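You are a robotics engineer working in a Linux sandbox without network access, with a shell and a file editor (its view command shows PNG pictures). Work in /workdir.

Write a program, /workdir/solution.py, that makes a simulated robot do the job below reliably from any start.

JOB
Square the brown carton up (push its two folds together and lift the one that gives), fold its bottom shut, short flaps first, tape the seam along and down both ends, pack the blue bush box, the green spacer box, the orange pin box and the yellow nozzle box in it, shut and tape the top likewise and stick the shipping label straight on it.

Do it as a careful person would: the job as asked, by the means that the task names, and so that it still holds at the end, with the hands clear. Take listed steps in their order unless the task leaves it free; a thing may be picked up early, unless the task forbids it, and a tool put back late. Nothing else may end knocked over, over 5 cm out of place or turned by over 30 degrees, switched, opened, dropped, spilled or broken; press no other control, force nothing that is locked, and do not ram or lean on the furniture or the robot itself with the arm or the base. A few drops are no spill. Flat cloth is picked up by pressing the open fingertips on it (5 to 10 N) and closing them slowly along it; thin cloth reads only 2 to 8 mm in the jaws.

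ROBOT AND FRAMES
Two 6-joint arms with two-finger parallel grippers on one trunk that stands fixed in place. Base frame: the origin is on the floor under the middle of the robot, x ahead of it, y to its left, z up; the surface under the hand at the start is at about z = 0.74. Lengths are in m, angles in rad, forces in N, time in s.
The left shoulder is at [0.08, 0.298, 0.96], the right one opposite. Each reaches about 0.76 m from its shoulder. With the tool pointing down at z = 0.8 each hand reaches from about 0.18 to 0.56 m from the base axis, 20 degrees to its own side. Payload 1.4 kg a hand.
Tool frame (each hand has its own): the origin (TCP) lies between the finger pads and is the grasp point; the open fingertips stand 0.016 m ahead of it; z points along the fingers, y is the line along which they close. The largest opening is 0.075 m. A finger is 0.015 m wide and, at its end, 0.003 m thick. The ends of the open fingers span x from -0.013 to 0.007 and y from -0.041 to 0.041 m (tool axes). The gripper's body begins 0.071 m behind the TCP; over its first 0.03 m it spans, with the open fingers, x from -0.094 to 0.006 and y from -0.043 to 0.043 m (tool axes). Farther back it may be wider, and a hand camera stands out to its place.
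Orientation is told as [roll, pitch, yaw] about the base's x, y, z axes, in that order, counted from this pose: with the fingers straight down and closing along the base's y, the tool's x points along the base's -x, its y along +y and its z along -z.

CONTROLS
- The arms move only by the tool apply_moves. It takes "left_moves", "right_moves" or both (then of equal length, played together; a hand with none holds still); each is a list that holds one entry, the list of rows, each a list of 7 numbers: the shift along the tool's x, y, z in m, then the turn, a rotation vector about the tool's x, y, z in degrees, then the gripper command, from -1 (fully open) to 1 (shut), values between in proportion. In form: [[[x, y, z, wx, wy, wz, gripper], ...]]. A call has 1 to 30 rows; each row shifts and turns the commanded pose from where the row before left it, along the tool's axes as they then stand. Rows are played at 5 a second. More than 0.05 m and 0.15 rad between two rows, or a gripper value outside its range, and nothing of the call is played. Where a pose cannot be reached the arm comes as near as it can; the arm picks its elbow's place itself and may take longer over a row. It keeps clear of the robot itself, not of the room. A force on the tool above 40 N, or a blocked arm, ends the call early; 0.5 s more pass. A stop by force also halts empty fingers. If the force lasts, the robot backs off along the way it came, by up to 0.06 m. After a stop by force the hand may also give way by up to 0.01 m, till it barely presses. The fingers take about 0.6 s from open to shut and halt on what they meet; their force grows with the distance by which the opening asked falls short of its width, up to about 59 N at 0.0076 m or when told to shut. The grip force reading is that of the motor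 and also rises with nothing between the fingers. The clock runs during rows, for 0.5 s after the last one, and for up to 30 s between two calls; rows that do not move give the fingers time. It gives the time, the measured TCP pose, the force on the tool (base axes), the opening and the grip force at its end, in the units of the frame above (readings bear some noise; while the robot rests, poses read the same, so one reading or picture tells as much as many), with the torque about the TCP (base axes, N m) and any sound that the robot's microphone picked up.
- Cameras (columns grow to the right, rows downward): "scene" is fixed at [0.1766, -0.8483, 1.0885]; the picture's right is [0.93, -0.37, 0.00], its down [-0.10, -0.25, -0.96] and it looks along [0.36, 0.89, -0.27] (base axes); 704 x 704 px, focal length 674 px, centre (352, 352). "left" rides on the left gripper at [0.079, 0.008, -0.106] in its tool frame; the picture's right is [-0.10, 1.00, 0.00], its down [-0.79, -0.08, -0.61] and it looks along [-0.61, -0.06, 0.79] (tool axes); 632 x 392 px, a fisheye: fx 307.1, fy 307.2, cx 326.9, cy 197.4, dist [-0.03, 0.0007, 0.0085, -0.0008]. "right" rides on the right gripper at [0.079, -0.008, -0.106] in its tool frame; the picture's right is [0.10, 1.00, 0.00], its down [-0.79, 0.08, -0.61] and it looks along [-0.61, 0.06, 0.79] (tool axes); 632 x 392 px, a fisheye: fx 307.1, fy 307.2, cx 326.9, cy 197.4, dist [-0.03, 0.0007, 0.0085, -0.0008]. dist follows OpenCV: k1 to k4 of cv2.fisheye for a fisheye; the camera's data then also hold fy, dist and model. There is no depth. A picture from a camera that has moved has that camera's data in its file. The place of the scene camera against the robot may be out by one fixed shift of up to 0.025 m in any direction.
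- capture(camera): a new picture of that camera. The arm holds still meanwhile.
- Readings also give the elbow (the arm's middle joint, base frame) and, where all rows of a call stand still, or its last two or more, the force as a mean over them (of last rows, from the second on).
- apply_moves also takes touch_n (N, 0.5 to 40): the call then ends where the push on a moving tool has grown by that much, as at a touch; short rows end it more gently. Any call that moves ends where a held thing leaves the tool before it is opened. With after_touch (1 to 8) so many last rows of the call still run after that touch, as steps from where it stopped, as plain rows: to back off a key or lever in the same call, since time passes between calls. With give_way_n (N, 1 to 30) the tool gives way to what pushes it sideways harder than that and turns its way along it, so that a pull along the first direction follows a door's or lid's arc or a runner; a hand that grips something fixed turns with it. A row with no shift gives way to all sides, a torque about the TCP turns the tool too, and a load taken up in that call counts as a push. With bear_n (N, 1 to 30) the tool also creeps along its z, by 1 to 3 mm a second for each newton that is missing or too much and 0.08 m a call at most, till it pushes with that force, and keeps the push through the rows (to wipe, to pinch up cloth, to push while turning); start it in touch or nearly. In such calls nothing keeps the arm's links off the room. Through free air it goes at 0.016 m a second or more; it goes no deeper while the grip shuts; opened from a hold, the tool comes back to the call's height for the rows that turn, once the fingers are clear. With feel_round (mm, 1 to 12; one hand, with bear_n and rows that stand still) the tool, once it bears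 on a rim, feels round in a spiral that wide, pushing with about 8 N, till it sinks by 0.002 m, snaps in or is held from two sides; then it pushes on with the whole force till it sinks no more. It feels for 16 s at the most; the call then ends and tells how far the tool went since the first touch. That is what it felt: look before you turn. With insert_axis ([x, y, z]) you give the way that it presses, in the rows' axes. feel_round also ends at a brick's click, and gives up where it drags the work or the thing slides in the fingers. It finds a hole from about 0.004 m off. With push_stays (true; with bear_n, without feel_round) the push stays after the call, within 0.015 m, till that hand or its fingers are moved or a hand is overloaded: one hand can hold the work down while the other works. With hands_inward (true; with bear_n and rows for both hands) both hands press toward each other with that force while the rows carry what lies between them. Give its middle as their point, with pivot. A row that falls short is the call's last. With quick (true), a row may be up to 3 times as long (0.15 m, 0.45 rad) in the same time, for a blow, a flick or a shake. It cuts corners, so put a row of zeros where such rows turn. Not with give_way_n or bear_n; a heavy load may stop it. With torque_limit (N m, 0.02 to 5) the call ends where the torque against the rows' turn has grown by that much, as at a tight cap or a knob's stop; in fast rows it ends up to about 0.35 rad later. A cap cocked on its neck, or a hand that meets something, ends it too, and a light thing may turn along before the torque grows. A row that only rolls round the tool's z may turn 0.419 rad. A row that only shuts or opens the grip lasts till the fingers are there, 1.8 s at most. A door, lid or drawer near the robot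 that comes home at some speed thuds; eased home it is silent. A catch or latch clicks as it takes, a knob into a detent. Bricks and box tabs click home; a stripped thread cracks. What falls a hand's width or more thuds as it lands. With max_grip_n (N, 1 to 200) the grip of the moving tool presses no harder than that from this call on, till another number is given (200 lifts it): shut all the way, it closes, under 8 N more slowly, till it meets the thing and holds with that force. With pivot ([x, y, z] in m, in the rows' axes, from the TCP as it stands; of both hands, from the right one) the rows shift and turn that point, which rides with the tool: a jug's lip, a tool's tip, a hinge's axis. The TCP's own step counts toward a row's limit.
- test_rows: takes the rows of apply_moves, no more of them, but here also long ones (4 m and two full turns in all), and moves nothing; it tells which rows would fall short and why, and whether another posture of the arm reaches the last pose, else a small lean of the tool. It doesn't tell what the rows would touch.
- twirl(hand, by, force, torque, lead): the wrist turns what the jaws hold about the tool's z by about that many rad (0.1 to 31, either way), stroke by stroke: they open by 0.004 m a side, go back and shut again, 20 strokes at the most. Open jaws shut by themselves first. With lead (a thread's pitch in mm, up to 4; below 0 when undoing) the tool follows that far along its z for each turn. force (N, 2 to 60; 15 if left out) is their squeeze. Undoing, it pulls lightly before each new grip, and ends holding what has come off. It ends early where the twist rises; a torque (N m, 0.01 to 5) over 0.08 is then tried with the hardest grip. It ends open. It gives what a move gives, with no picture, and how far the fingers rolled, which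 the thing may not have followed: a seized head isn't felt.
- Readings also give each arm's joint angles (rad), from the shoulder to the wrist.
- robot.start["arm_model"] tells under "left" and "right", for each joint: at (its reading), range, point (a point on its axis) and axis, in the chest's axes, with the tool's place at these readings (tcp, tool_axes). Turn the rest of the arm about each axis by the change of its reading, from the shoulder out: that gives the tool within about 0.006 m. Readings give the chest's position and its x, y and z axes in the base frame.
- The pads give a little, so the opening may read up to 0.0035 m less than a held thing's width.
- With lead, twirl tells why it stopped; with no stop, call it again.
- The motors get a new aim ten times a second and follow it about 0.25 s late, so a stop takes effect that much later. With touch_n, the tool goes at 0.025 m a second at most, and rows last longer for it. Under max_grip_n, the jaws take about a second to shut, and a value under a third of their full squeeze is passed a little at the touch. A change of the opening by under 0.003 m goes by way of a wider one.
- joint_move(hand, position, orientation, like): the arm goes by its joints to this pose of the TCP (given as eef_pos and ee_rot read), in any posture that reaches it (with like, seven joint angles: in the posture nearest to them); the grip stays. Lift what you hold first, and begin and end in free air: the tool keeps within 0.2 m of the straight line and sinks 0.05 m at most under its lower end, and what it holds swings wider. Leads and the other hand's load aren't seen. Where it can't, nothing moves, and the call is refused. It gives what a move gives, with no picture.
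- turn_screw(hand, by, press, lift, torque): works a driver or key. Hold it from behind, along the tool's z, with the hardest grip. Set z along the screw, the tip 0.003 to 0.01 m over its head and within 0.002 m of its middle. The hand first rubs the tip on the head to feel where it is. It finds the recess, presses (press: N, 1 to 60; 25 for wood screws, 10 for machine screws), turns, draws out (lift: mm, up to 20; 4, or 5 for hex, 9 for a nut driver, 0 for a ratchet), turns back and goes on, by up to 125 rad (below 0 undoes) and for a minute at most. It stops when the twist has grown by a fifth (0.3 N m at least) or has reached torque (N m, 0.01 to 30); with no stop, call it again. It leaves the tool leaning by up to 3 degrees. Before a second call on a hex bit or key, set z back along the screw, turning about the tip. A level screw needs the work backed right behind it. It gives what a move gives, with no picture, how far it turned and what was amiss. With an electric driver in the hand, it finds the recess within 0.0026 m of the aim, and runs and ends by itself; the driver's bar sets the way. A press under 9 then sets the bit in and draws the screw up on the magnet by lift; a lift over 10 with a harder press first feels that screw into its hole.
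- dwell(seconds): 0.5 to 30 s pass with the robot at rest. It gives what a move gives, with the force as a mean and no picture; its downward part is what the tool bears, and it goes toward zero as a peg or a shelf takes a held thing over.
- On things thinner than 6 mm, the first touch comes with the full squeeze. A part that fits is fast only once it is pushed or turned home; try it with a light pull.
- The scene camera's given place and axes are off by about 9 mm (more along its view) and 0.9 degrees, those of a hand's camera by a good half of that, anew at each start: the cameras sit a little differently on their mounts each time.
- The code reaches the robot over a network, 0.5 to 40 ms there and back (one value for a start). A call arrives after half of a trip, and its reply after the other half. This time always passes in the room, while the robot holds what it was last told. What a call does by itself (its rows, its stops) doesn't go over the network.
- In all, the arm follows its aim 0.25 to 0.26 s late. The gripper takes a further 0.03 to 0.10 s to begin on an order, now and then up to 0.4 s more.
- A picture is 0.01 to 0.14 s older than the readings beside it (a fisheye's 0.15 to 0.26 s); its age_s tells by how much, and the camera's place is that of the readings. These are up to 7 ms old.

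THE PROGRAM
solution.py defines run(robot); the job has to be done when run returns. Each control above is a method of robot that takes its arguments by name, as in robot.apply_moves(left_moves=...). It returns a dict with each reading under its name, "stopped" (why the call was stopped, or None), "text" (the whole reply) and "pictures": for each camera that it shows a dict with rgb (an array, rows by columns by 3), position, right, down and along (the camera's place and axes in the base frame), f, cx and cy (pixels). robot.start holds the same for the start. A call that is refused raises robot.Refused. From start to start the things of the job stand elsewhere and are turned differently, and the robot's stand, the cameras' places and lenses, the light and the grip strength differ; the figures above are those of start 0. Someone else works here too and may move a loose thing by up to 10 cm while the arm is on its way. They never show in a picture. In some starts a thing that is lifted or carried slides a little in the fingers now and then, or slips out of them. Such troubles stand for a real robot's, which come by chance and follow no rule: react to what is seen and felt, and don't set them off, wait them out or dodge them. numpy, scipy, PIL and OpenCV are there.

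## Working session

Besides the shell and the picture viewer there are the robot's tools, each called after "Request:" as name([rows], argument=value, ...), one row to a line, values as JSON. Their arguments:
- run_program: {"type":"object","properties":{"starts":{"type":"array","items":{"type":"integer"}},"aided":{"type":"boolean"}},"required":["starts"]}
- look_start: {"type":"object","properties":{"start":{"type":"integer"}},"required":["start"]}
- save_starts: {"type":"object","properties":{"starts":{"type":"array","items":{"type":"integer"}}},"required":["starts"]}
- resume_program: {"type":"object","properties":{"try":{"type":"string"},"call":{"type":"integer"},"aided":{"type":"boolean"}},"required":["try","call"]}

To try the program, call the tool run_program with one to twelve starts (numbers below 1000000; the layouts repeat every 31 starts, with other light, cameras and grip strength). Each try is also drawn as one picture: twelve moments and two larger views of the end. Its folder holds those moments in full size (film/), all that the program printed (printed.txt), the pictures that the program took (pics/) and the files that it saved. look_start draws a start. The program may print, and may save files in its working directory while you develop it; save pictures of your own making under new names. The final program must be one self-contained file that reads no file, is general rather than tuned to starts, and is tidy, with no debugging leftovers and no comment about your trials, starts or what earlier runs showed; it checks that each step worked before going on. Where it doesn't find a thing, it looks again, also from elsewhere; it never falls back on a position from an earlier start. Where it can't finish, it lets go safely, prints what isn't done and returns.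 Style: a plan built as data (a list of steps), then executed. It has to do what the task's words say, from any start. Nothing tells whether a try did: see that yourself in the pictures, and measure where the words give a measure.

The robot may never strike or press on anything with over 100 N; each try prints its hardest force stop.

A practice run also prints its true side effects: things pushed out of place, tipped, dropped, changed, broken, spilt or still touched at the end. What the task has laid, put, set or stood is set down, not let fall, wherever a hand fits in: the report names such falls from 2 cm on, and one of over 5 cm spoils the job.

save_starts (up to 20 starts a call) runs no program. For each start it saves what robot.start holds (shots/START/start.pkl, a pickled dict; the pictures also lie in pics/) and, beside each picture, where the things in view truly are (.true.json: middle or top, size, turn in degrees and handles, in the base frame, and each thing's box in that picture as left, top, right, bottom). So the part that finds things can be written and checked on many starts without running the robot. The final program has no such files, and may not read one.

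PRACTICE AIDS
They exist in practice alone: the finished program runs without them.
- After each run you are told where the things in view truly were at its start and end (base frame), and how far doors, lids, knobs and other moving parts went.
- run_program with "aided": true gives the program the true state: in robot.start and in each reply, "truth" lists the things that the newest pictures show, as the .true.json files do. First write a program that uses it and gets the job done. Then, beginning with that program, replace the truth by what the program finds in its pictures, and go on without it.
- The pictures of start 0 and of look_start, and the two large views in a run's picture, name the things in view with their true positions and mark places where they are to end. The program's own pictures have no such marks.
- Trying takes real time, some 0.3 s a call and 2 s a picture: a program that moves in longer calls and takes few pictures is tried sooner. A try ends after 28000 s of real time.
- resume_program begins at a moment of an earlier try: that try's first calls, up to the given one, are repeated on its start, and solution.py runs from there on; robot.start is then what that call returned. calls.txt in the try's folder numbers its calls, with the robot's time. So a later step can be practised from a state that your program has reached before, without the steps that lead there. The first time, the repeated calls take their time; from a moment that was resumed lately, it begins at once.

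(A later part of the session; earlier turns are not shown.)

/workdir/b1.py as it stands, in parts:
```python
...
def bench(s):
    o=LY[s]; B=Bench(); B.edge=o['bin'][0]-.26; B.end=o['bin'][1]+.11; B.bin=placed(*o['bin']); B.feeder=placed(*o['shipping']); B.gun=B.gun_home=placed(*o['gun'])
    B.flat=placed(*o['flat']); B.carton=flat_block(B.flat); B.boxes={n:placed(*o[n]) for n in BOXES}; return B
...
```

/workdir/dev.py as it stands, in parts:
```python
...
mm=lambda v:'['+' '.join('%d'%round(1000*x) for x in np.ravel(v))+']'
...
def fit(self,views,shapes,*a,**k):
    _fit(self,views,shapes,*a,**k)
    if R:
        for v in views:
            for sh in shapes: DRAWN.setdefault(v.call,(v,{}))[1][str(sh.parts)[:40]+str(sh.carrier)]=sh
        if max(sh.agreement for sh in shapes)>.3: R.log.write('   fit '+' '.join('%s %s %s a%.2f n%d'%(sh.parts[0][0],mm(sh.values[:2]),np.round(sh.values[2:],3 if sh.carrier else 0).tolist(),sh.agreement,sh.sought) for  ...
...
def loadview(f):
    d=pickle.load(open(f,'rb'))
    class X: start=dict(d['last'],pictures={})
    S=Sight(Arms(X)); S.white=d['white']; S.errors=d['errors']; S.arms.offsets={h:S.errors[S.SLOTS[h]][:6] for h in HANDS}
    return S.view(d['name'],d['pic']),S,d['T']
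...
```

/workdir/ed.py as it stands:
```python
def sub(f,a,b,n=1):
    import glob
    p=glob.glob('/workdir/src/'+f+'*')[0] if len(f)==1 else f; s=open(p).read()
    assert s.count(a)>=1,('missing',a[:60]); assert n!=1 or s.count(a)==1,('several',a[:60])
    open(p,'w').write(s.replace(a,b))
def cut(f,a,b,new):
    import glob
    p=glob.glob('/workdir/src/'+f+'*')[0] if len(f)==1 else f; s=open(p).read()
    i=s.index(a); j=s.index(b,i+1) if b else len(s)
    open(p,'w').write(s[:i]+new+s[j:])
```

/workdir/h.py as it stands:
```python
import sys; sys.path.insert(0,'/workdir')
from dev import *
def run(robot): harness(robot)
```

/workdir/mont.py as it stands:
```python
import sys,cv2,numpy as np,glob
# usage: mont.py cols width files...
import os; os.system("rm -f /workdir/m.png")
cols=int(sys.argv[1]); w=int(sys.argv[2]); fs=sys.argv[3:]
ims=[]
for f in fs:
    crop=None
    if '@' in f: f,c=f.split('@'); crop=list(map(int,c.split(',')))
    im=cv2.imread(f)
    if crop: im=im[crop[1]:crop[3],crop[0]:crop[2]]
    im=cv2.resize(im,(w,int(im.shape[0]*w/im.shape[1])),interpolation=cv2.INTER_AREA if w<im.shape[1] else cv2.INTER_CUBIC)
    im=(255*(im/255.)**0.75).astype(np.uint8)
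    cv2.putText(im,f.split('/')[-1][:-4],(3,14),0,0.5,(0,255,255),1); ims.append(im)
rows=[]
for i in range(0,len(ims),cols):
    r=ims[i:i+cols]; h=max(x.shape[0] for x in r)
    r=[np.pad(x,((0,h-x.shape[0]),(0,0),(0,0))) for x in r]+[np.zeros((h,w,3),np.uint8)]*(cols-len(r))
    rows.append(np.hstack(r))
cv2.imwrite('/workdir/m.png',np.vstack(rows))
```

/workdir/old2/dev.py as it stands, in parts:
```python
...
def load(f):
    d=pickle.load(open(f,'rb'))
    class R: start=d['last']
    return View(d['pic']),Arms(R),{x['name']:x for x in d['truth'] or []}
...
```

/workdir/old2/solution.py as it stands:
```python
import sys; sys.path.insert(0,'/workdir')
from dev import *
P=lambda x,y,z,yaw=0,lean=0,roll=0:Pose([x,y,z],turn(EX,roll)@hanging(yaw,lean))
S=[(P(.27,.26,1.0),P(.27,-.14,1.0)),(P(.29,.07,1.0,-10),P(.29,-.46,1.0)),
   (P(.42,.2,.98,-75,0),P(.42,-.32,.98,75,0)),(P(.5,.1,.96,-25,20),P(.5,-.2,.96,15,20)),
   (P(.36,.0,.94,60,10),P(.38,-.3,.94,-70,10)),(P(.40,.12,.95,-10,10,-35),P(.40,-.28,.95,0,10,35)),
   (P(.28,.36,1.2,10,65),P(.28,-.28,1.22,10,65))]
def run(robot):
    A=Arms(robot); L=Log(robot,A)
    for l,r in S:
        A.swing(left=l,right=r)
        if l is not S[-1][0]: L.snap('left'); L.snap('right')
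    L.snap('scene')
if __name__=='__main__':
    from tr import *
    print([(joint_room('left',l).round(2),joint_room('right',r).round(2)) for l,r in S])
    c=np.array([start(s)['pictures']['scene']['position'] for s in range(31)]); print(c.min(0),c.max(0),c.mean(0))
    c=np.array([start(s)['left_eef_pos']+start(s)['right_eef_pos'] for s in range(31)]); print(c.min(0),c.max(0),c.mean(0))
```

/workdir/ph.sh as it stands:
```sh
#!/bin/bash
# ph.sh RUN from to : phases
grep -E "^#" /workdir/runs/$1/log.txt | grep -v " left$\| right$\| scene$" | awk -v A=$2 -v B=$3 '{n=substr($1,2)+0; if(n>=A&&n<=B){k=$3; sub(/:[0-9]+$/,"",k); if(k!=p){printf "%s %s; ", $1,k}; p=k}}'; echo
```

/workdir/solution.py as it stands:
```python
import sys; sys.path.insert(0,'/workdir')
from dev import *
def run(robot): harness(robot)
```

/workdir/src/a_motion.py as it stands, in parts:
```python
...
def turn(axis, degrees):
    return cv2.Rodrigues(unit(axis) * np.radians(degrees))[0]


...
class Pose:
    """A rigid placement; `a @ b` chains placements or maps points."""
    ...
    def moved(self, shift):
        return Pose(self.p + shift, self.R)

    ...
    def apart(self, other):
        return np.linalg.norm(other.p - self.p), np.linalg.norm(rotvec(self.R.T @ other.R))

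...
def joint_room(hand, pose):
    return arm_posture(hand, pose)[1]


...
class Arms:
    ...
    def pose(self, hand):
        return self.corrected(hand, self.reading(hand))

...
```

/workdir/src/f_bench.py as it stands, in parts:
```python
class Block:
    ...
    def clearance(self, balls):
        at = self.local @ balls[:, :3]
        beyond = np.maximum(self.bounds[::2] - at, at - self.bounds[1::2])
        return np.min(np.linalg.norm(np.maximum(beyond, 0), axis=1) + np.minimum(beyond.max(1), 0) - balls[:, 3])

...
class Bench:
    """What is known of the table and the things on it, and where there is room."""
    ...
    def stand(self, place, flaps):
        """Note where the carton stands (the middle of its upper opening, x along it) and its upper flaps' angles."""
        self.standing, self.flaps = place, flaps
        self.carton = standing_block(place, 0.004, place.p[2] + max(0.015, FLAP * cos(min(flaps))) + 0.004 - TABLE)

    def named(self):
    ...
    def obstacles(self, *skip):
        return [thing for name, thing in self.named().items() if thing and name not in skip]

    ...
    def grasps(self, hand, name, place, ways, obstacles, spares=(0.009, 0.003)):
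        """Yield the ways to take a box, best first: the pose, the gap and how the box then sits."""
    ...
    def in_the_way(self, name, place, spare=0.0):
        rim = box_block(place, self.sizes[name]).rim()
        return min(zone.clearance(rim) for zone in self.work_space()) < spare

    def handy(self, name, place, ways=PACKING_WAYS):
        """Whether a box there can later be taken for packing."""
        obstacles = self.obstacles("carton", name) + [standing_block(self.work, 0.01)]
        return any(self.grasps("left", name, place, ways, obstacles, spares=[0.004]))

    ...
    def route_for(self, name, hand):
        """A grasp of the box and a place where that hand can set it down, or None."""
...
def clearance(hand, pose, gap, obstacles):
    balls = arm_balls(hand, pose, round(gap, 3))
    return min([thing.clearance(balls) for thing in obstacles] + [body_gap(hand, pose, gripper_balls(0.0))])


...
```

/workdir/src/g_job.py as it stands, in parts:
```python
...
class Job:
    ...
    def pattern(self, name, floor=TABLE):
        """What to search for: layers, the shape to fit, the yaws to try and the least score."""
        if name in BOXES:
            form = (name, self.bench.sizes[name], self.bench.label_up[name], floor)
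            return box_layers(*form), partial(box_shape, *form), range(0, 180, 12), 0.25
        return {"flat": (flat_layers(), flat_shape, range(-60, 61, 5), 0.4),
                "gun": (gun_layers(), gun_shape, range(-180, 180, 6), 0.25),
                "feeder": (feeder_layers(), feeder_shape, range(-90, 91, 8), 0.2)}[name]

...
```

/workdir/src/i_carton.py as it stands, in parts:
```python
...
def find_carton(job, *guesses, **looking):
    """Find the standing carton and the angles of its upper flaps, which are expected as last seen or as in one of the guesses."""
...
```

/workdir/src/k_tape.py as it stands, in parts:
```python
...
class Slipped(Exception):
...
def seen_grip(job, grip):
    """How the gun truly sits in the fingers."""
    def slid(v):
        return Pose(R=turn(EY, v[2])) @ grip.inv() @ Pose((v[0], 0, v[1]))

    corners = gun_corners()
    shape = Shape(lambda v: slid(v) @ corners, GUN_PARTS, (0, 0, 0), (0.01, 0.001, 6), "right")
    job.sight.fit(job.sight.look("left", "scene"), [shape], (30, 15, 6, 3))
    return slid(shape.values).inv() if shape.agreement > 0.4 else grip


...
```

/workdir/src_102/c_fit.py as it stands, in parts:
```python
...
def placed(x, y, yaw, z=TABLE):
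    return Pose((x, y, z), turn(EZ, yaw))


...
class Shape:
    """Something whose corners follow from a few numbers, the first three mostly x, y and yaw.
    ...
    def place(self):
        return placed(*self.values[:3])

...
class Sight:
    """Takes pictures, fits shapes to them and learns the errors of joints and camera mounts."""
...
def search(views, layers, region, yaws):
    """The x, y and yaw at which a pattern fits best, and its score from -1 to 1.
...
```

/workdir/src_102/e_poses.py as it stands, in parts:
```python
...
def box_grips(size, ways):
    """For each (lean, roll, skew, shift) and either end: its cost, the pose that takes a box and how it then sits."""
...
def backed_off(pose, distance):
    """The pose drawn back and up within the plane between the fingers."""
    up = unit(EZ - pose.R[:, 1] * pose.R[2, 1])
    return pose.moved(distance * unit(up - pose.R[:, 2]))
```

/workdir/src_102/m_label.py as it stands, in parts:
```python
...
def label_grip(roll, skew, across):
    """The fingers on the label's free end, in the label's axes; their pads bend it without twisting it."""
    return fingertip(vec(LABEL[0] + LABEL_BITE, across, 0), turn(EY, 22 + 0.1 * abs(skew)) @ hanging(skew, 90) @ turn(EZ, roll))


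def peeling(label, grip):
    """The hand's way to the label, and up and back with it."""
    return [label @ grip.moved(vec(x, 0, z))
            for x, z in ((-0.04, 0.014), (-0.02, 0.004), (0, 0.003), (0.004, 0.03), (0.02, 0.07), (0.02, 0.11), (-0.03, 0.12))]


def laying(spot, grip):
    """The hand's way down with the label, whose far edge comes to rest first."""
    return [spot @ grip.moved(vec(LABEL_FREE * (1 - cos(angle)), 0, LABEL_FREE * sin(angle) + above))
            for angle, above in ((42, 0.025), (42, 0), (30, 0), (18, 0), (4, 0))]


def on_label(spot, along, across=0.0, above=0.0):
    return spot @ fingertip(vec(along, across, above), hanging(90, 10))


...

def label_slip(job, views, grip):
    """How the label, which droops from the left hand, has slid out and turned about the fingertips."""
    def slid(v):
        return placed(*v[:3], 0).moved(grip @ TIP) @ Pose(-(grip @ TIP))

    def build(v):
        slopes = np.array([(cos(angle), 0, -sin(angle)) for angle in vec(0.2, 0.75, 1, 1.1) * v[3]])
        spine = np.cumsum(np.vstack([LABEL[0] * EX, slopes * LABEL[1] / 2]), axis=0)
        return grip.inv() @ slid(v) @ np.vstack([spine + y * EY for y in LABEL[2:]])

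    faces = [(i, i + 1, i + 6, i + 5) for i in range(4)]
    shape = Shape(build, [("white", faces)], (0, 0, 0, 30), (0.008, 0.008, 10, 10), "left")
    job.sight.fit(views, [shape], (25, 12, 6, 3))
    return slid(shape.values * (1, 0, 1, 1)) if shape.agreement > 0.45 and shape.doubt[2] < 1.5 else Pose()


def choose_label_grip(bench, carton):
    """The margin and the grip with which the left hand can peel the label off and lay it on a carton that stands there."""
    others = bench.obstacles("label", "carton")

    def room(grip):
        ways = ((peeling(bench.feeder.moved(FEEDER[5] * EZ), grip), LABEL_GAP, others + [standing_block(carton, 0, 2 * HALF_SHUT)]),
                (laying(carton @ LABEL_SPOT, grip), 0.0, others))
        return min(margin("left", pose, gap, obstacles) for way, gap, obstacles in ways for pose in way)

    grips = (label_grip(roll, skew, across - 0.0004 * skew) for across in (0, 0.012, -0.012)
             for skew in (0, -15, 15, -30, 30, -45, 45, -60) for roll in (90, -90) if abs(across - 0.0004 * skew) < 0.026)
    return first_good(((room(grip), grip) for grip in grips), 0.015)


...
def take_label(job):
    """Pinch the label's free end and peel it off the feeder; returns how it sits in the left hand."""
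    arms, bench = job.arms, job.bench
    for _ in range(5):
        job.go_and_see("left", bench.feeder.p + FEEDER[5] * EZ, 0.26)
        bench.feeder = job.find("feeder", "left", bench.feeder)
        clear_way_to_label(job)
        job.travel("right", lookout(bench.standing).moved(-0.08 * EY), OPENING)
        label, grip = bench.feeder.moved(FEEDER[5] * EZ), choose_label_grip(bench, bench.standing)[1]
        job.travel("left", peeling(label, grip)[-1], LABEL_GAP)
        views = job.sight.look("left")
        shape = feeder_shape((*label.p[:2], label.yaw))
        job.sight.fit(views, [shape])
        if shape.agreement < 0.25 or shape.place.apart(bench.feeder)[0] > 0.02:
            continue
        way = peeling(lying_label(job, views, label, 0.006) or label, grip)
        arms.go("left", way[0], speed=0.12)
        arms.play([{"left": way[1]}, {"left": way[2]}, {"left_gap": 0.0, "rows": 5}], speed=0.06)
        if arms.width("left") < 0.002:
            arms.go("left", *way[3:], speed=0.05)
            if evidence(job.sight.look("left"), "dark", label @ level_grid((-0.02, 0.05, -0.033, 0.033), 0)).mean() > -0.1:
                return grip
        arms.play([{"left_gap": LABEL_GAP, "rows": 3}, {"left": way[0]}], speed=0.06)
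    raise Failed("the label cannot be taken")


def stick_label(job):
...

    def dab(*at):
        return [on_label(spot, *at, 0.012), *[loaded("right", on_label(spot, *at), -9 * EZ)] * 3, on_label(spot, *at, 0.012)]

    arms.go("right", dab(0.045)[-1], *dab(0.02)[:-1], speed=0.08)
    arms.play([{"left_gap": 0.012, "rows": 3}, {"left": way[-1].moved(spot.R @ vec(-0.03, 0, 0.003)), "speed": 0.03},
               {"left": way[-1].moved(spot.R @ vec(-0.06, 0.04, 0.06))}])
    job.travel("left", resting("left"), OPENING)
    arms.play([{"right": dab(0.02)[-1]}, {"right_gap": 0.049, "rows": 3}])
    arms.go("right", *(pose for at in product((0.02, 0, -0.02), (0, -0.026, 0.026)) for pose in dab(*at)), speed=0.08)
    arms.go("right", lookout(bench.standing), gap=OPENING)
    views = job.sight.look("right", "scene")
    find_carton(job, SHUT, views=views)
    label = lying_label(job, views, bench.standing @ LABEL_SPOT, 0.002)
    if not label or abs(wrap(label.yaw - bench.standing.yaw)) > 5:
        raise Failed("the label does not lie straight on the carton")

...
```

View /workdir/m.png

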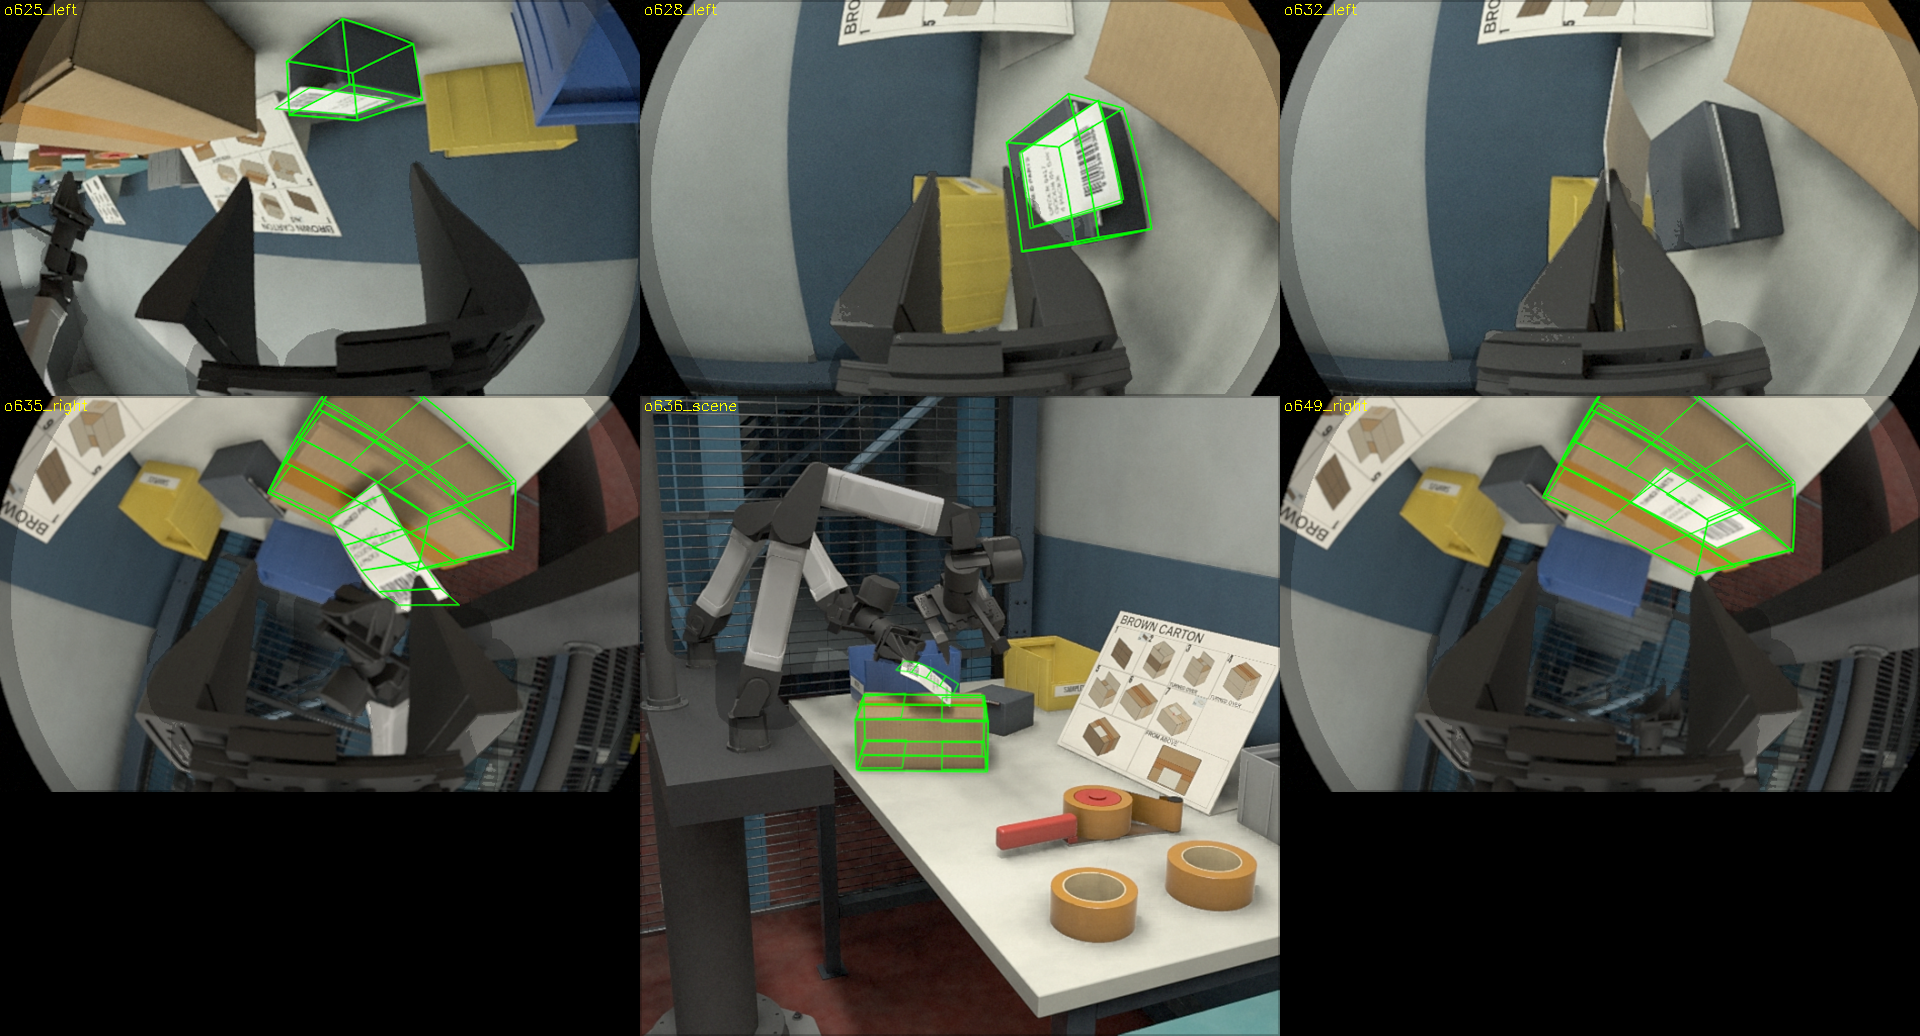

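```bash
cd /workdir; cat > e.py <<'E'
from ed import *
cut('m','''    shape = Shape(build, [("white", faces)], (0, 0, 0, 30)''','    return slid(shape','''    shapes = [Shape(build, [("white", faces)], (0, y, 0, 39), (0.008, 0.008, 10, 6), "left") for y in (0.005, -0.01, -0.025)]
    for shape in shapes:
        job.sight.fit(views, [shape], (25, 12, 6, 3))
    shape = max(shapes, key=lambda shape: shape.agreement)
''')
sub('m','''        way = peeling(lying_label''','''        label = shape.place.moved(FEEDER[5] * EZ)
        way = peeling(lying_label''')
sub('m','''{"right": dab(0.02)[-1]}, {"right_gap"''','''{"right": on_label(spot, 0.02, 0, 0.02), "rows": 3}, {"right_gap"''')
E
python3 e.py; cat > /tmp/a.py <<'E'
import sys,re; sys.path.insert(0,'/workdir')
from dev import *
import dev
last=[]
_f=Sight.fit
def f(self,v,s,*a,**k): _f(self,v,s,*a,**k); last.append(s[0])
Sight.fit=f
for d in sorted(glob.glob('/workdir/runs/102_*')+glob.glob('/workdir/runs/098_*')):
    L=open(d+'/log.txt').read(); m=re.search(r'#(\d+) t\d+ run:3>stick_label:\d+ right',L)
    if not m: continue
    n=int(m.group(1)); job=pickle.load(open(glob.glob(d+'/state_16_*')[0],'rb'))[0]
    v1,S,T=loadview(d+'/v%03d.pkl'%n); v2,_,_=loadview(d+'/v%03d.pkl'%(n+1)); job.sight=S; job.arms=S.arms
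    vars(job.bench).setdefault('blocked',[])
    find_carton(job,SHUT,views=[v1,v2],free=())
    K=job.bench.standing; P=S.arms.pose('left')
    gs=[(label_grip(roll, skew, across - 0.0004 * skew),roll,skew,across) for across in (0, 0.012, -0.012) for skew in (0, -15, 15, -30, 30, -45, 45, -60) for roll in (90, -90)]
    g=min(gs,key=lambda g:np.dot(laying(K@LABEL_SPOT,g[0])[0].apart(P),(1,.3)))
    last.clear(); label_slip(job,[v1,v2],g[0])
    print(d[14:],g[1:],' | '.join('%s %.1f %.0f a%.2f'%(mm(s.values[:2]),*s.values[2:],s.agreement) for s in last))
E
python3 /tmp/a.py
```

```text
098_start19 (-90, -15, 0) [4 -16] 0.8 39 a0.70 | [4 -19] 1.2 39 a0.70 | [5 -21] 1.7 38 a0.70
098_start20 (90, 0, 0) [1 -16] -0.9 40 a0.68 | [1 -17] -0.7 40 a0.65 | [1 -19] -0.4 40 a0.68
098_start22 (90, 15, 0.012) [-6 0] -0.9 40 a0.79 | [-5 -3] -0.4 40 a0.77 | [-4 -6] 0.2 40 a0.69
098_start23 (90, 0, 0) [2 -10] -2.5 43 a0.43 | [1 -13] -0.9 42 a0.45 | [1 -16] -0.1 42 a0.48
098_start25 (90, 0, 0) [6 -11] 0.4 38 a0.52 | [6 -14] 0.7 39 a0.53 | [6 -16] 1.0 39 a0.55
098_start26 (-90, 0, 0) [-7 -7] 0.1 40 a0.59 | [-6 -9] 0.5 40 a0.63 | [-6 -11] 1.0 40 a0.61
098_start27 (-90, -15, 0) [-1 -13] 0.4 42 a0.58 | [-1 -16] 0.9 42 a0.59 | [0 -20] 1.8 42 a0.56
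098_start28 (90, 0, 0) [-2 -18] -1.5 42 a0.59 | [-1 -20] -0.9 41 a0.63 | [-1 -23] 0.2 41 a0.59
098_start29 (90, 30, 0.012) [5 -13] 0.1 40 a0.57 | [6 -15] 0.5 41 a0.58 | [7 -19] 1.5 41 a0.62
098_start30 (90, -15, 0) [-4 -16] 0.2 42 a0.60 | [-4 -19] 0.8 42 a0.62 | [-4 -22] 1.3 42 a0.62
102_start126 (90, 0, 0) [-3 -6] -0.4 40 a0.54 | [-2 -10] 0.1 40 a0.58 | [-1 -12] 0.8 40 a0.51
102_start127 (90, 0, 0) [-4 -3] -0.7 40 a0.71 | [-2 -6] -0.6 40 a0.72 | [-1 -9] -0.4 40 a0.72
102_start129 (90, 0, 0) [-2 -15] 0.2 40 a0.71 | [-2 -17] 0.5 40 a0.70 | [-2 -19] 1.0 40 a0.73
102_start130 (-90, -45, 0) [-4 -5] -6.1 39 a0.30 | [-4 -23] 5.2 38 a0.43 | [-4 -26] 5.2 38 a0.45
102_start138 (90, -15, 0) [3 -9] 0.6 41 a0.72 | [4 -12] 1.0 40 a0.72 | [4 -15] 1.5 40 a0.75
102_start139 (90, 30, 0) [-20 4] -2.7 37 a0.66 | [1 -12] 0.9 44 a0.60 | [2 -17] 1.6 44 a0.63
102_start148 (90, 30, -0.012) [5 -10] 5.5 45 a0.34 | [5 -12] 2.2 42 a0.35 | [8 -21] 12.0 48 a0.43
```

```bash
cd /workdir; cat > e.py <<'E'
from ed import *
cut('m','def label_slip','def choose_label_grip','''def label_slip(job, views, grip):
    """How the label, which droops from the left hand, has slid out and turned about the fingertips."""
    def slid(x, y, yaw, z):
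        return placed(x, y, yaw, z).moved(grip @ TIP) @ Pose(-(grip @ TIP))

    def build(v):
        slopes = np.array([(cos(angle), 0, -sin(angle)) for angle in vec(0.2, 0.75, 1, 1.1) * v[4]])
        spine = np.cumsum(np.vstack([LABEL[0] * EX, slopes * LABEL[1] / 2]), axis=0)
        return grip.inv() @ slid(*v[:4]) @ np.vstack([spine + y * EY for y in LABEL[2:]])

    parts = [("white", [(i, i + 1, i + 6, i + 5) for i in range(4)])]
    shapes = [Shape(build, parts, (x, y, 0, z, 40), (0.015, 0.015, 10, 0.015, 6), "left")
              for x, y, z in product((0.004, -0.012), (0.006, -0.018), (0.008, -0.008))]
    for shape in shapes:
        job.sight.fit(views, [shape], (25, 12, 6, 3))
    shape = max(shapes, key=lambda shape: shape.agreement)
    return slid(shape.values[0], 0, shape.values[2], 0) if shape.agreement > 0.45 and shape.doubt[2] < 1.5 else Pose()


''')
E
python3 e.py; sed -i "s/    print(d\[14:\],g\[1:\].*/    print(d[14:],g[1:],' | '.join('%s %.1f z%.0f %.0f a%.2f d%.1f'%(mm(s.values[:2]),s.values[2],1000*s.values[3],s.values[4],s.agreement,s.doubt[2]) for s in sorted(last,key=lambda s:-s.agreement)[0:5:2])); s=max(last,key=lambda s:s.agreement); [cv2.imwrite('\/tmp\/L%s_%s.png'%(d[14:],v.name),crop(v,s)) for v in (v1,v2)]/" /tmp/a.py; sed -i '3a def crop(v,s):\n    c=v.project(v.tools["left"]@s.build(s.values).mean(0)); r=90 if v.name=="right" else 45; k=180//r\n    return cv2.getRectSubPix(overlay(v,[s],k),(360,360),tuple(map(float,c*k)))' /tmp/a.py; python3 /tmp/a.py; python3 mont.py 4 360 /tmp/L102_start{130,148,139,126}_*.png
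```

```text
098_start19 (-90, -15, 0) [3 -14] 0.4 z-6 38 a0.75 d1.0 | [3 -16] 0.7 z-6 38 a0.75 d1.0 | [3 -14] 0.4 z-6 38 a0.73 d1.0
098_start20 (90, 0, 0) [0 -7] -2.7 z-8 39 a0.75 d0.8 | [-1 -4] -3.3 z-10 39 a0.75 d0.9 | [0 -10] -2.3 z-7 39 a0.74 d0.8
098_start22 (90, 15, 0.012) [-6 8] -2.3 z-5 39 a0.80 d0.8 | [-7 8] -2.3 z-6 39 a0.80 d0.9 | [-6 8] -2.3 z-5 39 a0.79 d0.9
098_start23 (90, 0, 0) [1 -4] -2.8 z-12 39 a0.62 d0.7 | [1 -3] -2.9 z-12 39 a0.61 d0.7 | [1 -2] -2.9 z-13 39 a0.60 d0.7
098_start25 (90, 0, 0) [4 -7] -0.3 z-6 39 a0.67 d0.9 | [4 -7] -0.4 z-7 39 a0.65 d0.9 | [3 -2] -1.5 z-9 38 a0.64 d1.0
098_start26 (-90, 0, 0) [-7 -2] -1.6 z-7 39 a0.72 d0.9 | [-8 2] -2.6 z-8 39 a0.69 d1.0 | [-8 -1] -1.7 z-7 39 a0.69 d1.0
098_start27 (-90, -15, 0) [-1 -5] -1.6 z-12 41 a0.66 d0.8 | [-1 -2] -2.0 z-12 40 a0.65 d0.8 | [-1 -5] -1.6 z-12 40 a0.64 d0.8
098_start28 (90, 0, 0) [-7 -3] -2.9 z-12 39 a0.71 d0.7 | [-6 -6] -2.5 z-11 39 a0.70 d0.7 | [-7 -3] -3.0 z-12 39 a0.70 d0.7
098_start29 (90, 30, 0.012) [1 -5] -1.6 z-13 41 a0.77 d0.9 | [0 -2] -2.0 z-14 41 a0.75 d1.0 | [-1 0] -2.3 z-15 41 a0.75 d1.0
098_start30 (90, -15, 0) [-5 -5] -2.0 z-10 41 a0.73 d0.8 | [-5 -8] -1.6 z-9 41 a0.73 d0.8 | [-5 -8] -1.6 z-9 41 a0.72 d0.8
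102_start126 (90, 0, 0) [-3 -3] -1.4 z-6 39 a0.61 d0.9 | [-3 -2] -1.4 z-7 39 a0.59 d0.9 | [-3 -2] -1.5 z-7 39 a0.59 d0.9
102_start127 (90, 0, 0) [-3 2] -1.3 z-5 40 a0.73 d0.7 | [-3 2] -1.3 z-4 40 a0.73 d0.7 | [-3 0] -1.0 z-4 40 a0.72 d0.7
102_start129 (90, 0, 0) [-3 -6] -2.1 z-10 39 a0.78 d0.8 | [-4 -6] -2.2 z-10 39 a0.78 d0.8 | [-4 -1] -3.1 z-12 38 a0.77 d0.9
102_start130 (-90, -45, 0) [-5 -23] 4.9 z-2 38 a0.49 d1.1 | [-5 -23] 5.0 z-1 38 a0.48 d1.1 | [-6 -16] 2.6 z-5 36 a0.41 d2.2
102_start138 (90, -15, 0) [3 1] -1.4 z-9 39 a0.76 d1.0 | [3 -1] -0.9 z-8 39 a0.74 d1.0 | [3 -4] -0.4 z-7 40 a0.73 d0.9
102_start139 (90, 30, 0) [0 1] -2.2 z-11 42 a0.74 d0.8 | [-1 2] -2.3 z-11 42 a0.74 d0.8 | [-1 4] -2.7 z-12 41 a0.72 d0.8
102_start148 (90, 30, -0.012) [-10 3] 8.4 z-12 45 a0.58 d1.1 | [1 -1] 8.5 z-15 48 a0.56 d1.1 | [0 3] 7.8 z-16 47 a0.51 d1.1
```

View /workdir/m.png

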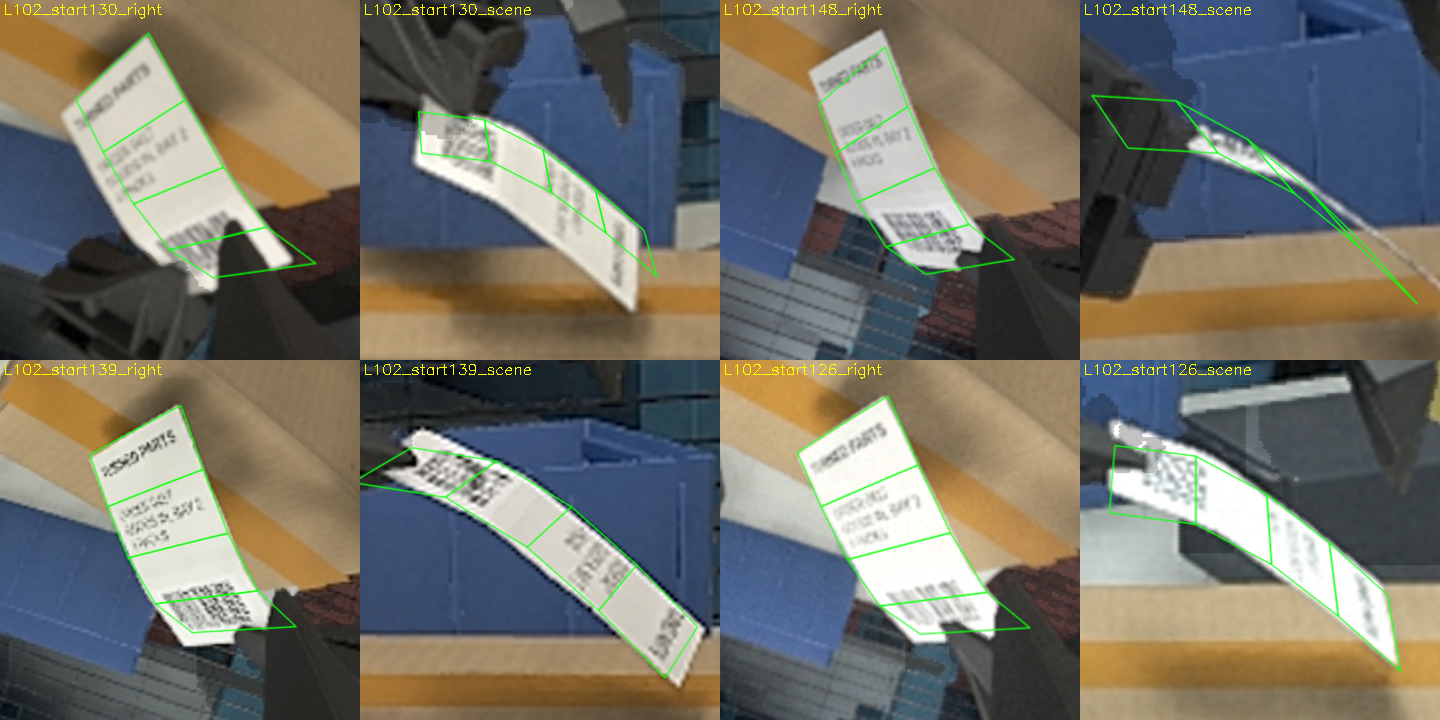

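```bash
cd /workdir; cat > e.py <<'E'
from ed import *
sub('m','vec(0.2, 0.75, 1, 1.1) * v[4]','vec(0.55, 0.8, 1, 1.1) * v[4]')
sub('m','slid(*v[:4]) @ np.vstack','slid(*v[:4]) @ Pose(R=turn(EX, v[5])) @ np.vstack')
cut('m','    shapes = [Shape(build, parts','    for shape in shapes:','''    shapes = [Shape(build, parts, (x, y, 0, 0, 39, twist), (0.015, 0.015, 10, 0.01, 4, 8), "left")
              for x, y, twist in product((0.006, -0.01), (0.006, -0.014), (-12, 0, 12))]
''')
E
python3 e.py; sed -i "s/ a%.2f d%.1f'%(mm(s.values\[:2\]),s.values\[2\],1000\*s.values\[3\],s.values\[4\],/ t%.0f a%.2f d%.1f'%(mm(s.values[:2]),s.values[2],1000*s.values[3],s.values[4],s.values[5],/; s/\[0:5:2\]/[0:3:2]/; s/print(d\[14:\],/print(d[14:],TR.pop(0),/" /tmp/a.py; sed -i '3a TR=[1.9,-2,-.45,-.75,-1.4,-.9,-.5,-.8,.1,-.5,-.1,-2.7,0,4.5,1,-1.7,.8]' /tmp/a.py; time python3 /tmp/a.py; python3 mont.py 4 300 /tmp/L102_start{130,148}_*.png
```

```text
098_start19 1.9 (-90, -15, 0) [2 -3] -0.1 z-4 40 t3 a0.80 d0.9 | [2 -5] 0.1 z-4 40 t3 a0.80 d0.9
098_start20 -2 (90, 0, 0) [2 -3] -2.1 z-5 39 t1 a0.79 d0.7 | [1 -3] -2.2 z-5 39 t1 a0.79 d0.7
098_start22 -0.45 (90, 15, 0.012) [-3 7] -1.3 z1 39 t1 a0.84 d0.9 | [-3 7] -1.3 z1 39 t1 a0.84 d0.9
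098_start23 -0.75 (90, 0, 0) [3 2] -2.3 z-7 39 t2 a0.63 d0.8 | [3 1] -2.3 z-7 39 t2 a0.62 d0.8
098_start25 -1.4 (90, 0, 0) [4 5] -0.7 z-5 39 t2 a0.75 d0.8 | [4 6] -0.7 z-6 39 t2 a0.73 d0.8
098_start26 -0.9 (-90, 0, 0) [-5 4] -1.5 z-2 39 t3 a0.75 d0.9 | [-5 3] -1.3 z-2 39 t2 a0.74 d0.9
098_start27 -0.5 (-90, -15, 0) [1 -1] -0.8 z-6 40 t2 a0.80 d0.8 | [1 -1] -0.8 z-6 40 t2 a0.79 d0.8
098_start28 -0.8 (90, 0, 0) [-5 -3] -2.1 z-5 39 t1 a0.75 d0.7 | [-5 -3] -1.9 z-5 39 t2 a0.75 d0.7
098_start29 0.1 (90, 30, 0.012) [3 -2] -1.3 z-7 41 t1 a0.80 d0.8 | [2 -1] -1.3 z-7 41 t2 a0.80 d0.8
098_start30 -0.5 (90, -15, 0) [-2 -6] -1.4 z-4 40 t1 a0.81 d0.8 | [-3 -6] -1.3 z-4 40 t1 a0.81 d0.8
102_start126 -0.1 (90, 0, 0) [-2 3] -0.8 z-1 39 t2 a0.67 d0.8 | [-2 3] -0.7 z-2 39 t2 a0.67 d0.8
102_start127 -2.7 (90, 0, 0) [-2 6] -1.3 z0 39 t0 a0.81 d0.8 | [-3 6] -1.2 z0 39 t0 a0.81 d0.8
102_start129 0 (90, 0, 0) [-1 -4] -1.4 z-5 39 t2 a0.86 d0.7 | [-1 -4] -1.3 z-5 39 t2 a0.85 d0.7
102_start130 4.5 (-90, -45, 0) [-4 -4] -1.3 z-3 42 t13 a0.77 d0.9 | [-4 -5] -1.4 z-3 42 t13 a0.76 d0.9
102_start138 1 (90, -15, 0) [6 -1] -0.0 z-2 39 t1 a0.81 d0.9 | [5 1] -0.2 z-3 39 t2 a0.78 d0.9
102_start139 -1.7 (90, 30, 0) [4 3] -1.1 z-6 42 t2 a0.87 d0.8 | [3 3] -1.1 z-6 42 t2 a0.87 d0.8
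102_start148 0.8 (90, 30, -0.012) [8 -14] 4.7 z1 40 t-9 a0.76 d1.1 | [0 7] 2.9 z-13 42 t-6 a0.72 d1.0
real	0m17.750s
user	0m17.285s
sys	0m0.594s
```

View /workdir/m.png

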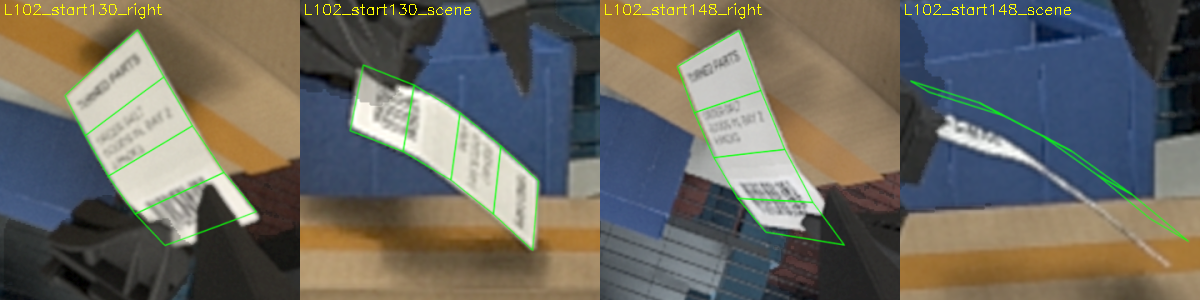

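```bash
cd /workdir; cat > e.py <<'E'
from ed import *
sub('m','''    def slid(x, y, yaw, z):
        return placed(x, y, yaw, z).moved(grip @ TIP) @ Pose(-(grip @ TIP))''','''    def slid(x, y, yaw, z, twist):
        return placed(x, y, yaw, z).moved(grip @ TIP) @ Pose(R=turn(turn(EY, 24) @ EX, twist)) @ Pose(-(grip @ TIP))''')
sub('m','slid(*v[:4]) @ Pose(R=turn(EX, v[5])) @ np.vstack','slid(*v[:5]) @ np.vstack')
sub('m','1, 1.1) * v[4]','1, 1.1) * v[5]')
sub('m','(x, y, 0, 0, 39, twist), (0.015, 0.015, 10, 0.01, 4, 8)','(x, y, 0, -0.003, twist, 39), (0.015, 0.015, 10, 0.01, 8, 4)')
sub('m','slid(shape.values[0], 0, shape.values[2], 0) if shape.agreement > 0.45','slid(*shape.values[:5] * (1, 0, 1, 0, 0)) if shape.agreement > 0.55')
E
python3 e.py; python3 /tmp/a.py | cut -d'|' -f1 | awk '{print $1,$2,$8,$NF,$(NF-1)}' | tr '\n' ';'; nproc
cat > lay2.py <<'E'
import sys,re,copy; sys.path.insert(0,'/workdir')
from dev import *
from multiprocessing import Pool
def benches():
    B={}
    for f in sorted(glob.glob('/workdir/runs/*/state_01_*')):
        r,s=re.search(r'(\d+)_start(\d+)',f).groups()
        if int(r)>=96: B[int(s)]=f
    return B
def one(a):
    s,f=a; b=pickle.load(open(f,'rb'))[0].bench
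    for k,v in vars(Bench()).items(): vars(b).setdefault(k,v)
    t=time.process_time(); o='%d(%d) e%.2f end%.2f '%(s,s%31,b.edge,b.end); tm=0
    for _ in range(12):
        t1=time.process_time()
        names=[n for n,p in b.boxes.items() if b.in_the_way(n,p) or not b.handy(n,p)]
        routes=((h,n,b.route_for(n,h)) for h,n in product(HANDS,names))
        h,n,r=next((x for x in routes if x[2]),(None,)*3); tm=max(tm,time.process_time()-t1)
        if not r: break
        b.boxes[n]=r[1]; o+=h[0]+n[0]+' '
    if names: o+='LEFT '+str([(n,b.in_the_way(n,b.boxes[n],-.01),b.handy(n,b.boxes[n])) for n in names])
    b.flat=None; b.stand(b.work.moved((HALF_SHUT+HINGE)*EZ),OPEN); o+='pack '
    for n in BOXES:
        g=next(b.grasps('left',n,b.boxes[n],PACKING_WAYS,b.obstacles(n)),None)
        o+='%.0f '%(1000*min(clearance('left',backed_off(g[0],d),g[1],b.obstacles(n)) for d in (0,.03,.07))) if g else 'NONE '
        del b.boxes[n]
    b.stand(b.standing,SHUT)
    return o+'lab %.0f t%.0f'%(1000*choose_label_grip(b,b.standing)[0],tm)
if __name__=='__main__':
    with Pool(8) as p: print('\n'.join(p.map(one,sorted(benches().items(),key=lambda a:a[0]%31),1)))
E
time OMP_NUM_THREADS=1 python3 lay2.py
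```

```text
098_start19 1.9 1.3 d1.1 a0.80;098_start20 -2 -1.5 d0.9 a0.79;098_start22 -0.45 -0.7 d1.1 a0.84;098_start23 -0.75 -1.1 d1.0 a0.66;098_start25 -1.4 0.3 d1.0 a0.73;098_start26 -0.9 -0.3 d1.0 a0.74;098_start27 -0.5 -0.0 d1.1 a0.79;098_start28 -0.8 -1.5 d1.0 a0.75;098_start29 0.1 -0.6 d1.0 a0.81;098_start30 -0.5 -0.9 d1.0 a0.81;102_start126 -0.1 0.1 d1.0 a0.68;102_start127 -2.7 -1.2 d1.0 a0.81;102_start129 0 -0.7 d0.9 a0.86;102_start130 4.5 4.5 d1.1 a0.80;102_start138 1 0.6 d1.1 a0.79;102_start139 -1.7 -0.1 d1.0 a0.87;102_start148 0.8 0.3 d1.2 a0.71;2
0(0) e0.26 end0.53 lb lo pack 17 19 12 17 lab 19 t1
1(1) e0.21 end0.48 lg pack 11 10 14 13 lab 19 t5
2(2) e0.26 end0.53 lb lo pack 23 10 9 11 lab 19 t1
126(2) e0.26 end0.53 lb lo pack 23 10 12 13 lab 19 t1
3(3) e0.31 end0.53 LEFT [('orange', np.False_, False)]pack 15 17 NONE 9 lab 22 t3
127(3) e0.31 end0.53 LEFT [('orange', np.False_, False)]pack 23 19 NONE 21 lab -53 t3
4(4) e0.26 end0.38 lb lo pack 13 9 14 9 lab 14 t3
128(4) e0.26 end0.38 lb lo pack 13 12 14 10 lab 13 t3
129(5) e0.30 end0.38 lb lo pack 9 19 18 21 lab 21 t1
130(6) e0.26 end0.37 lb lo ly pack 11 13 10 16 lab 8 t3
7(7) e0.25 end0.37 lb lo pack 11 15 18 11 lab 14 t3
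8(8) e0.26 end0.42 lb lo pack 9 19 18 13 lab 17 t4
9(9) e0.25 end0.47 lb lo pack 12 18 18 21 lab 19 t1
10(10) e0.21 end0.37 lb lo pack 10 11 9 11 lab 14 t4
11(11) e0.26 end0.52 pack 23 19 10 12 lab 16 t0
12(12) e0.26 end0.42 lb lo pack 10 19 15 21 lab 19 t4
13(13) e0.21 end0.38 lb lo pack 12 16 5 11 lab 11 t4
137(13) e0.21 end0.37 lb ro lo pack 12 15 10 9 lab 11 t8
138(14) e0.25 end0.42 lo ly pack 10 19 12 21 lab 22 t4
139(15) e0.27 end0.38 lb lo pack 13 11 12 15 lab 9 t3
16(16) e0.26 end0.38 lb lo pack 9 19 12 18 lab 21 t3
17(17) e0.21 end0.37 lb lo ly pack 13 18 10 10 lab 15 t4
18(18) e0.30 end0.38 lb lo ly pack 9 13 18 10 lab 14 t1
142(18) e0.30 end0.38 lb lo ly pack 9 10 18 10 lab 14 t1
19(19) e0.26 end0.37 lb lo pack 11 15 13 9 lab 18 t1
20(20) e0.26 end0.43 lb lo pack 10 14 18 11 lab 19 t2
145(21) e0.21 end0.43 lb pack 12 18 18 10 lab 19 t1
22(22) e0.36 end0.38 lg lo ry ly pack 11 19 18 10 lab 8 t3
23(23) e0.30 end0.48 lb pack 23 13 17 16 lab 21 t1
55(24) e0.35 end0.37 lb ly ro lo pack 9 11 17 21 lab 12 t3
148(24) e0.34 end0.38 lb ly ro lo pack 9 12 11 21 lab 8 t3
25(25) e0.26 end0.48 lg lo pack 23 18 10 13 lab 19 t1
26(26) e0.36 end0.38 lb lo ly pack 9 18 18 13 lab 10 t3
27(27) e0.21 end0.43 pack 18 19 11 11 lab 16 t0
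28(28) e0.30 end0.47 pack 23 13 18 14 lab 19 t0
29(29) e0.30 end0.37 lb ly ro lo pack 9 13 13 21 lab 11 t3
30(30) e0.30 end0.37 lb lg lo pack 9 14 18 12 lab 22 t1
real	1m34.348s
user	3m3.628s
sys	0m0.147s
```

```bash
cd /workdir; ./ph.sh 102_start127 27 60;  awk '/== 11/,/== 12/' runs/102_start127/log.txt | sed -E 's/ c\[.*//; s/ in\[.*//' | head -8 | cut -c1-140; cat > /tmp/a.py <<'E'
import sys,re; sys.path.insert(0,'/workdir')
from lay2 import *
for s in (3,127):
    job,_,_,T=pickle.load(open(benches()[s],'rb')); b=job.bench; b.blocked=[]
    print(s,'feeder',mm(b.feeder.p),b.feeder.yaw,[(n,x['centre'],x['yaw']) for n,x in T.items() if 'label' in n],'bin',mm(b.bin.p),b.bin.yaw,{n:(mm(p.p[:2]),round(p.yaw)) for n,p in b.boxes.items()})
    n='orange'
    for ways in (PACKING_WAYS,ANY_WAYS):
        r=[]
        for _,take,hold in box_grips(b.sizes[n],ways):
            p=b.boxes[n]@take
            if joint_room('left',p)>0.03: r.append(min((round(1000*clearance('left',backed_off(p,d),.055,[t])),k,round(joint_room('left',p),2)) for d in (0,.03,.07) for k,t in b.named().items() if t and k!=n))
        print(sorted(r)[::-1][:6])
E
python3 /tmp/a.py
```

```text
#27 run:3>survey; #30 run; #32 travel_both:93>travel; #37 square_up:224>slide_flat; #41 travel_both:93>travel; #46 square_up:230>pop_open; #47 square_up:230>raise_walls; #52 fold_past_square:205>travel; #53 square_up:233>fold_past_square; #55 go_and_see:112>travel; #60 run; 
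== 11 pack the orange pin box
#359 t600 pack:32>travel:78 |r [319 -296 1020] F[-2 1 -1] w75.0
#360 t603 shift_a_box:96>travel:78 |r [265 -330 1022] F[1 0 0] w75.0
#361 t607 take_box:50>travel:78 |l [671 73 848] F[4 -2 0] w54.7
#362 t607 take_box:51>find:146 left
   fit orange [715 112] [167.0] a0.86 n79
#363 t608 shift_a_box:97>take_box:57 |l [710 85 790] F[-5 3 2] w54.7
#364 t610 shift_a_box:97>take_box:58 |l [711 84 790] F[-4 2 1] w43.5
3 feeder [668 215 740] 1.7828924227115168 [('shipping label', [0.67, 0.205, 0.815], -90.0)] bin [558 422 740] 0.0 {'blue': ('[535 161]', 86), 'green': ('[384 320]', 49), 'orange': ('[713 108]', 167), 'yellow': ('[552 269]', 69)}
[(0, 'feeder', np.float64(0.04)), (-3, 'feeder', np.float64(0.22)), (-6, 'feeder', np.float64(0.1)), (-9, 'feeder', np.float64(0.12)), (-10, 'blue', np.float64(0.06)), (-12, 'feeder', np.float64(0.07))]
[(3, 'carton', np.float64(0.28)), (3, 'carton', np.float64(0.05)), (2, 'carton', np.float64(0.1)), (0, 'carton', np.float64(0.11)), (-1, 'feeder', np.float64(0.32)), (-1, 'feeder', np.float64(0.17))]
127 feeder [692 239 740] -92.04703023398298 [('shipping label', [0.67, 0.205, 0.815], -90.0), ('label feeder', [0.696, 0.205, 0.777], -90.0)] bin [561 428 740] 0.0 {'blue': ('[536 162]', 86), 'green': ('[385 322]', 49), 'orange': ('[714 109]', 166), 'yellow': ('[554 270]', 69)}
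[(-3, 'feeder', np.float64(0.04)), (-5, 'feeder', np.float64(0.22)), (-7, 'feeder', np.float64(0.1)), (-11, 'feeder', np.float64(0.11)), (-11, 'feeder', np.float64(0.05)), (-13, 'feeder', np.float64(0.24))]
[(3, 'carton', np.float64(0.05)), (2, 'carton', np.float64(0.27)), (1, 'carton', np.float64(0.1)), (0, 'feeder', np.float64(0.31)), (0, 'carton', np.float64(0.1)), (-1, 'blue', np.float64(0.05))]
```

```bash
cd /workdir; cat > e.py <<'E'
from ed import *
sub('g','range(-90, 91, 8), 0.2','range(-48, 49, 8), 0.2')
E
python3 e.py; cp h.py solution.py; python3 -c "import dev"
```

```text
(no output)
```

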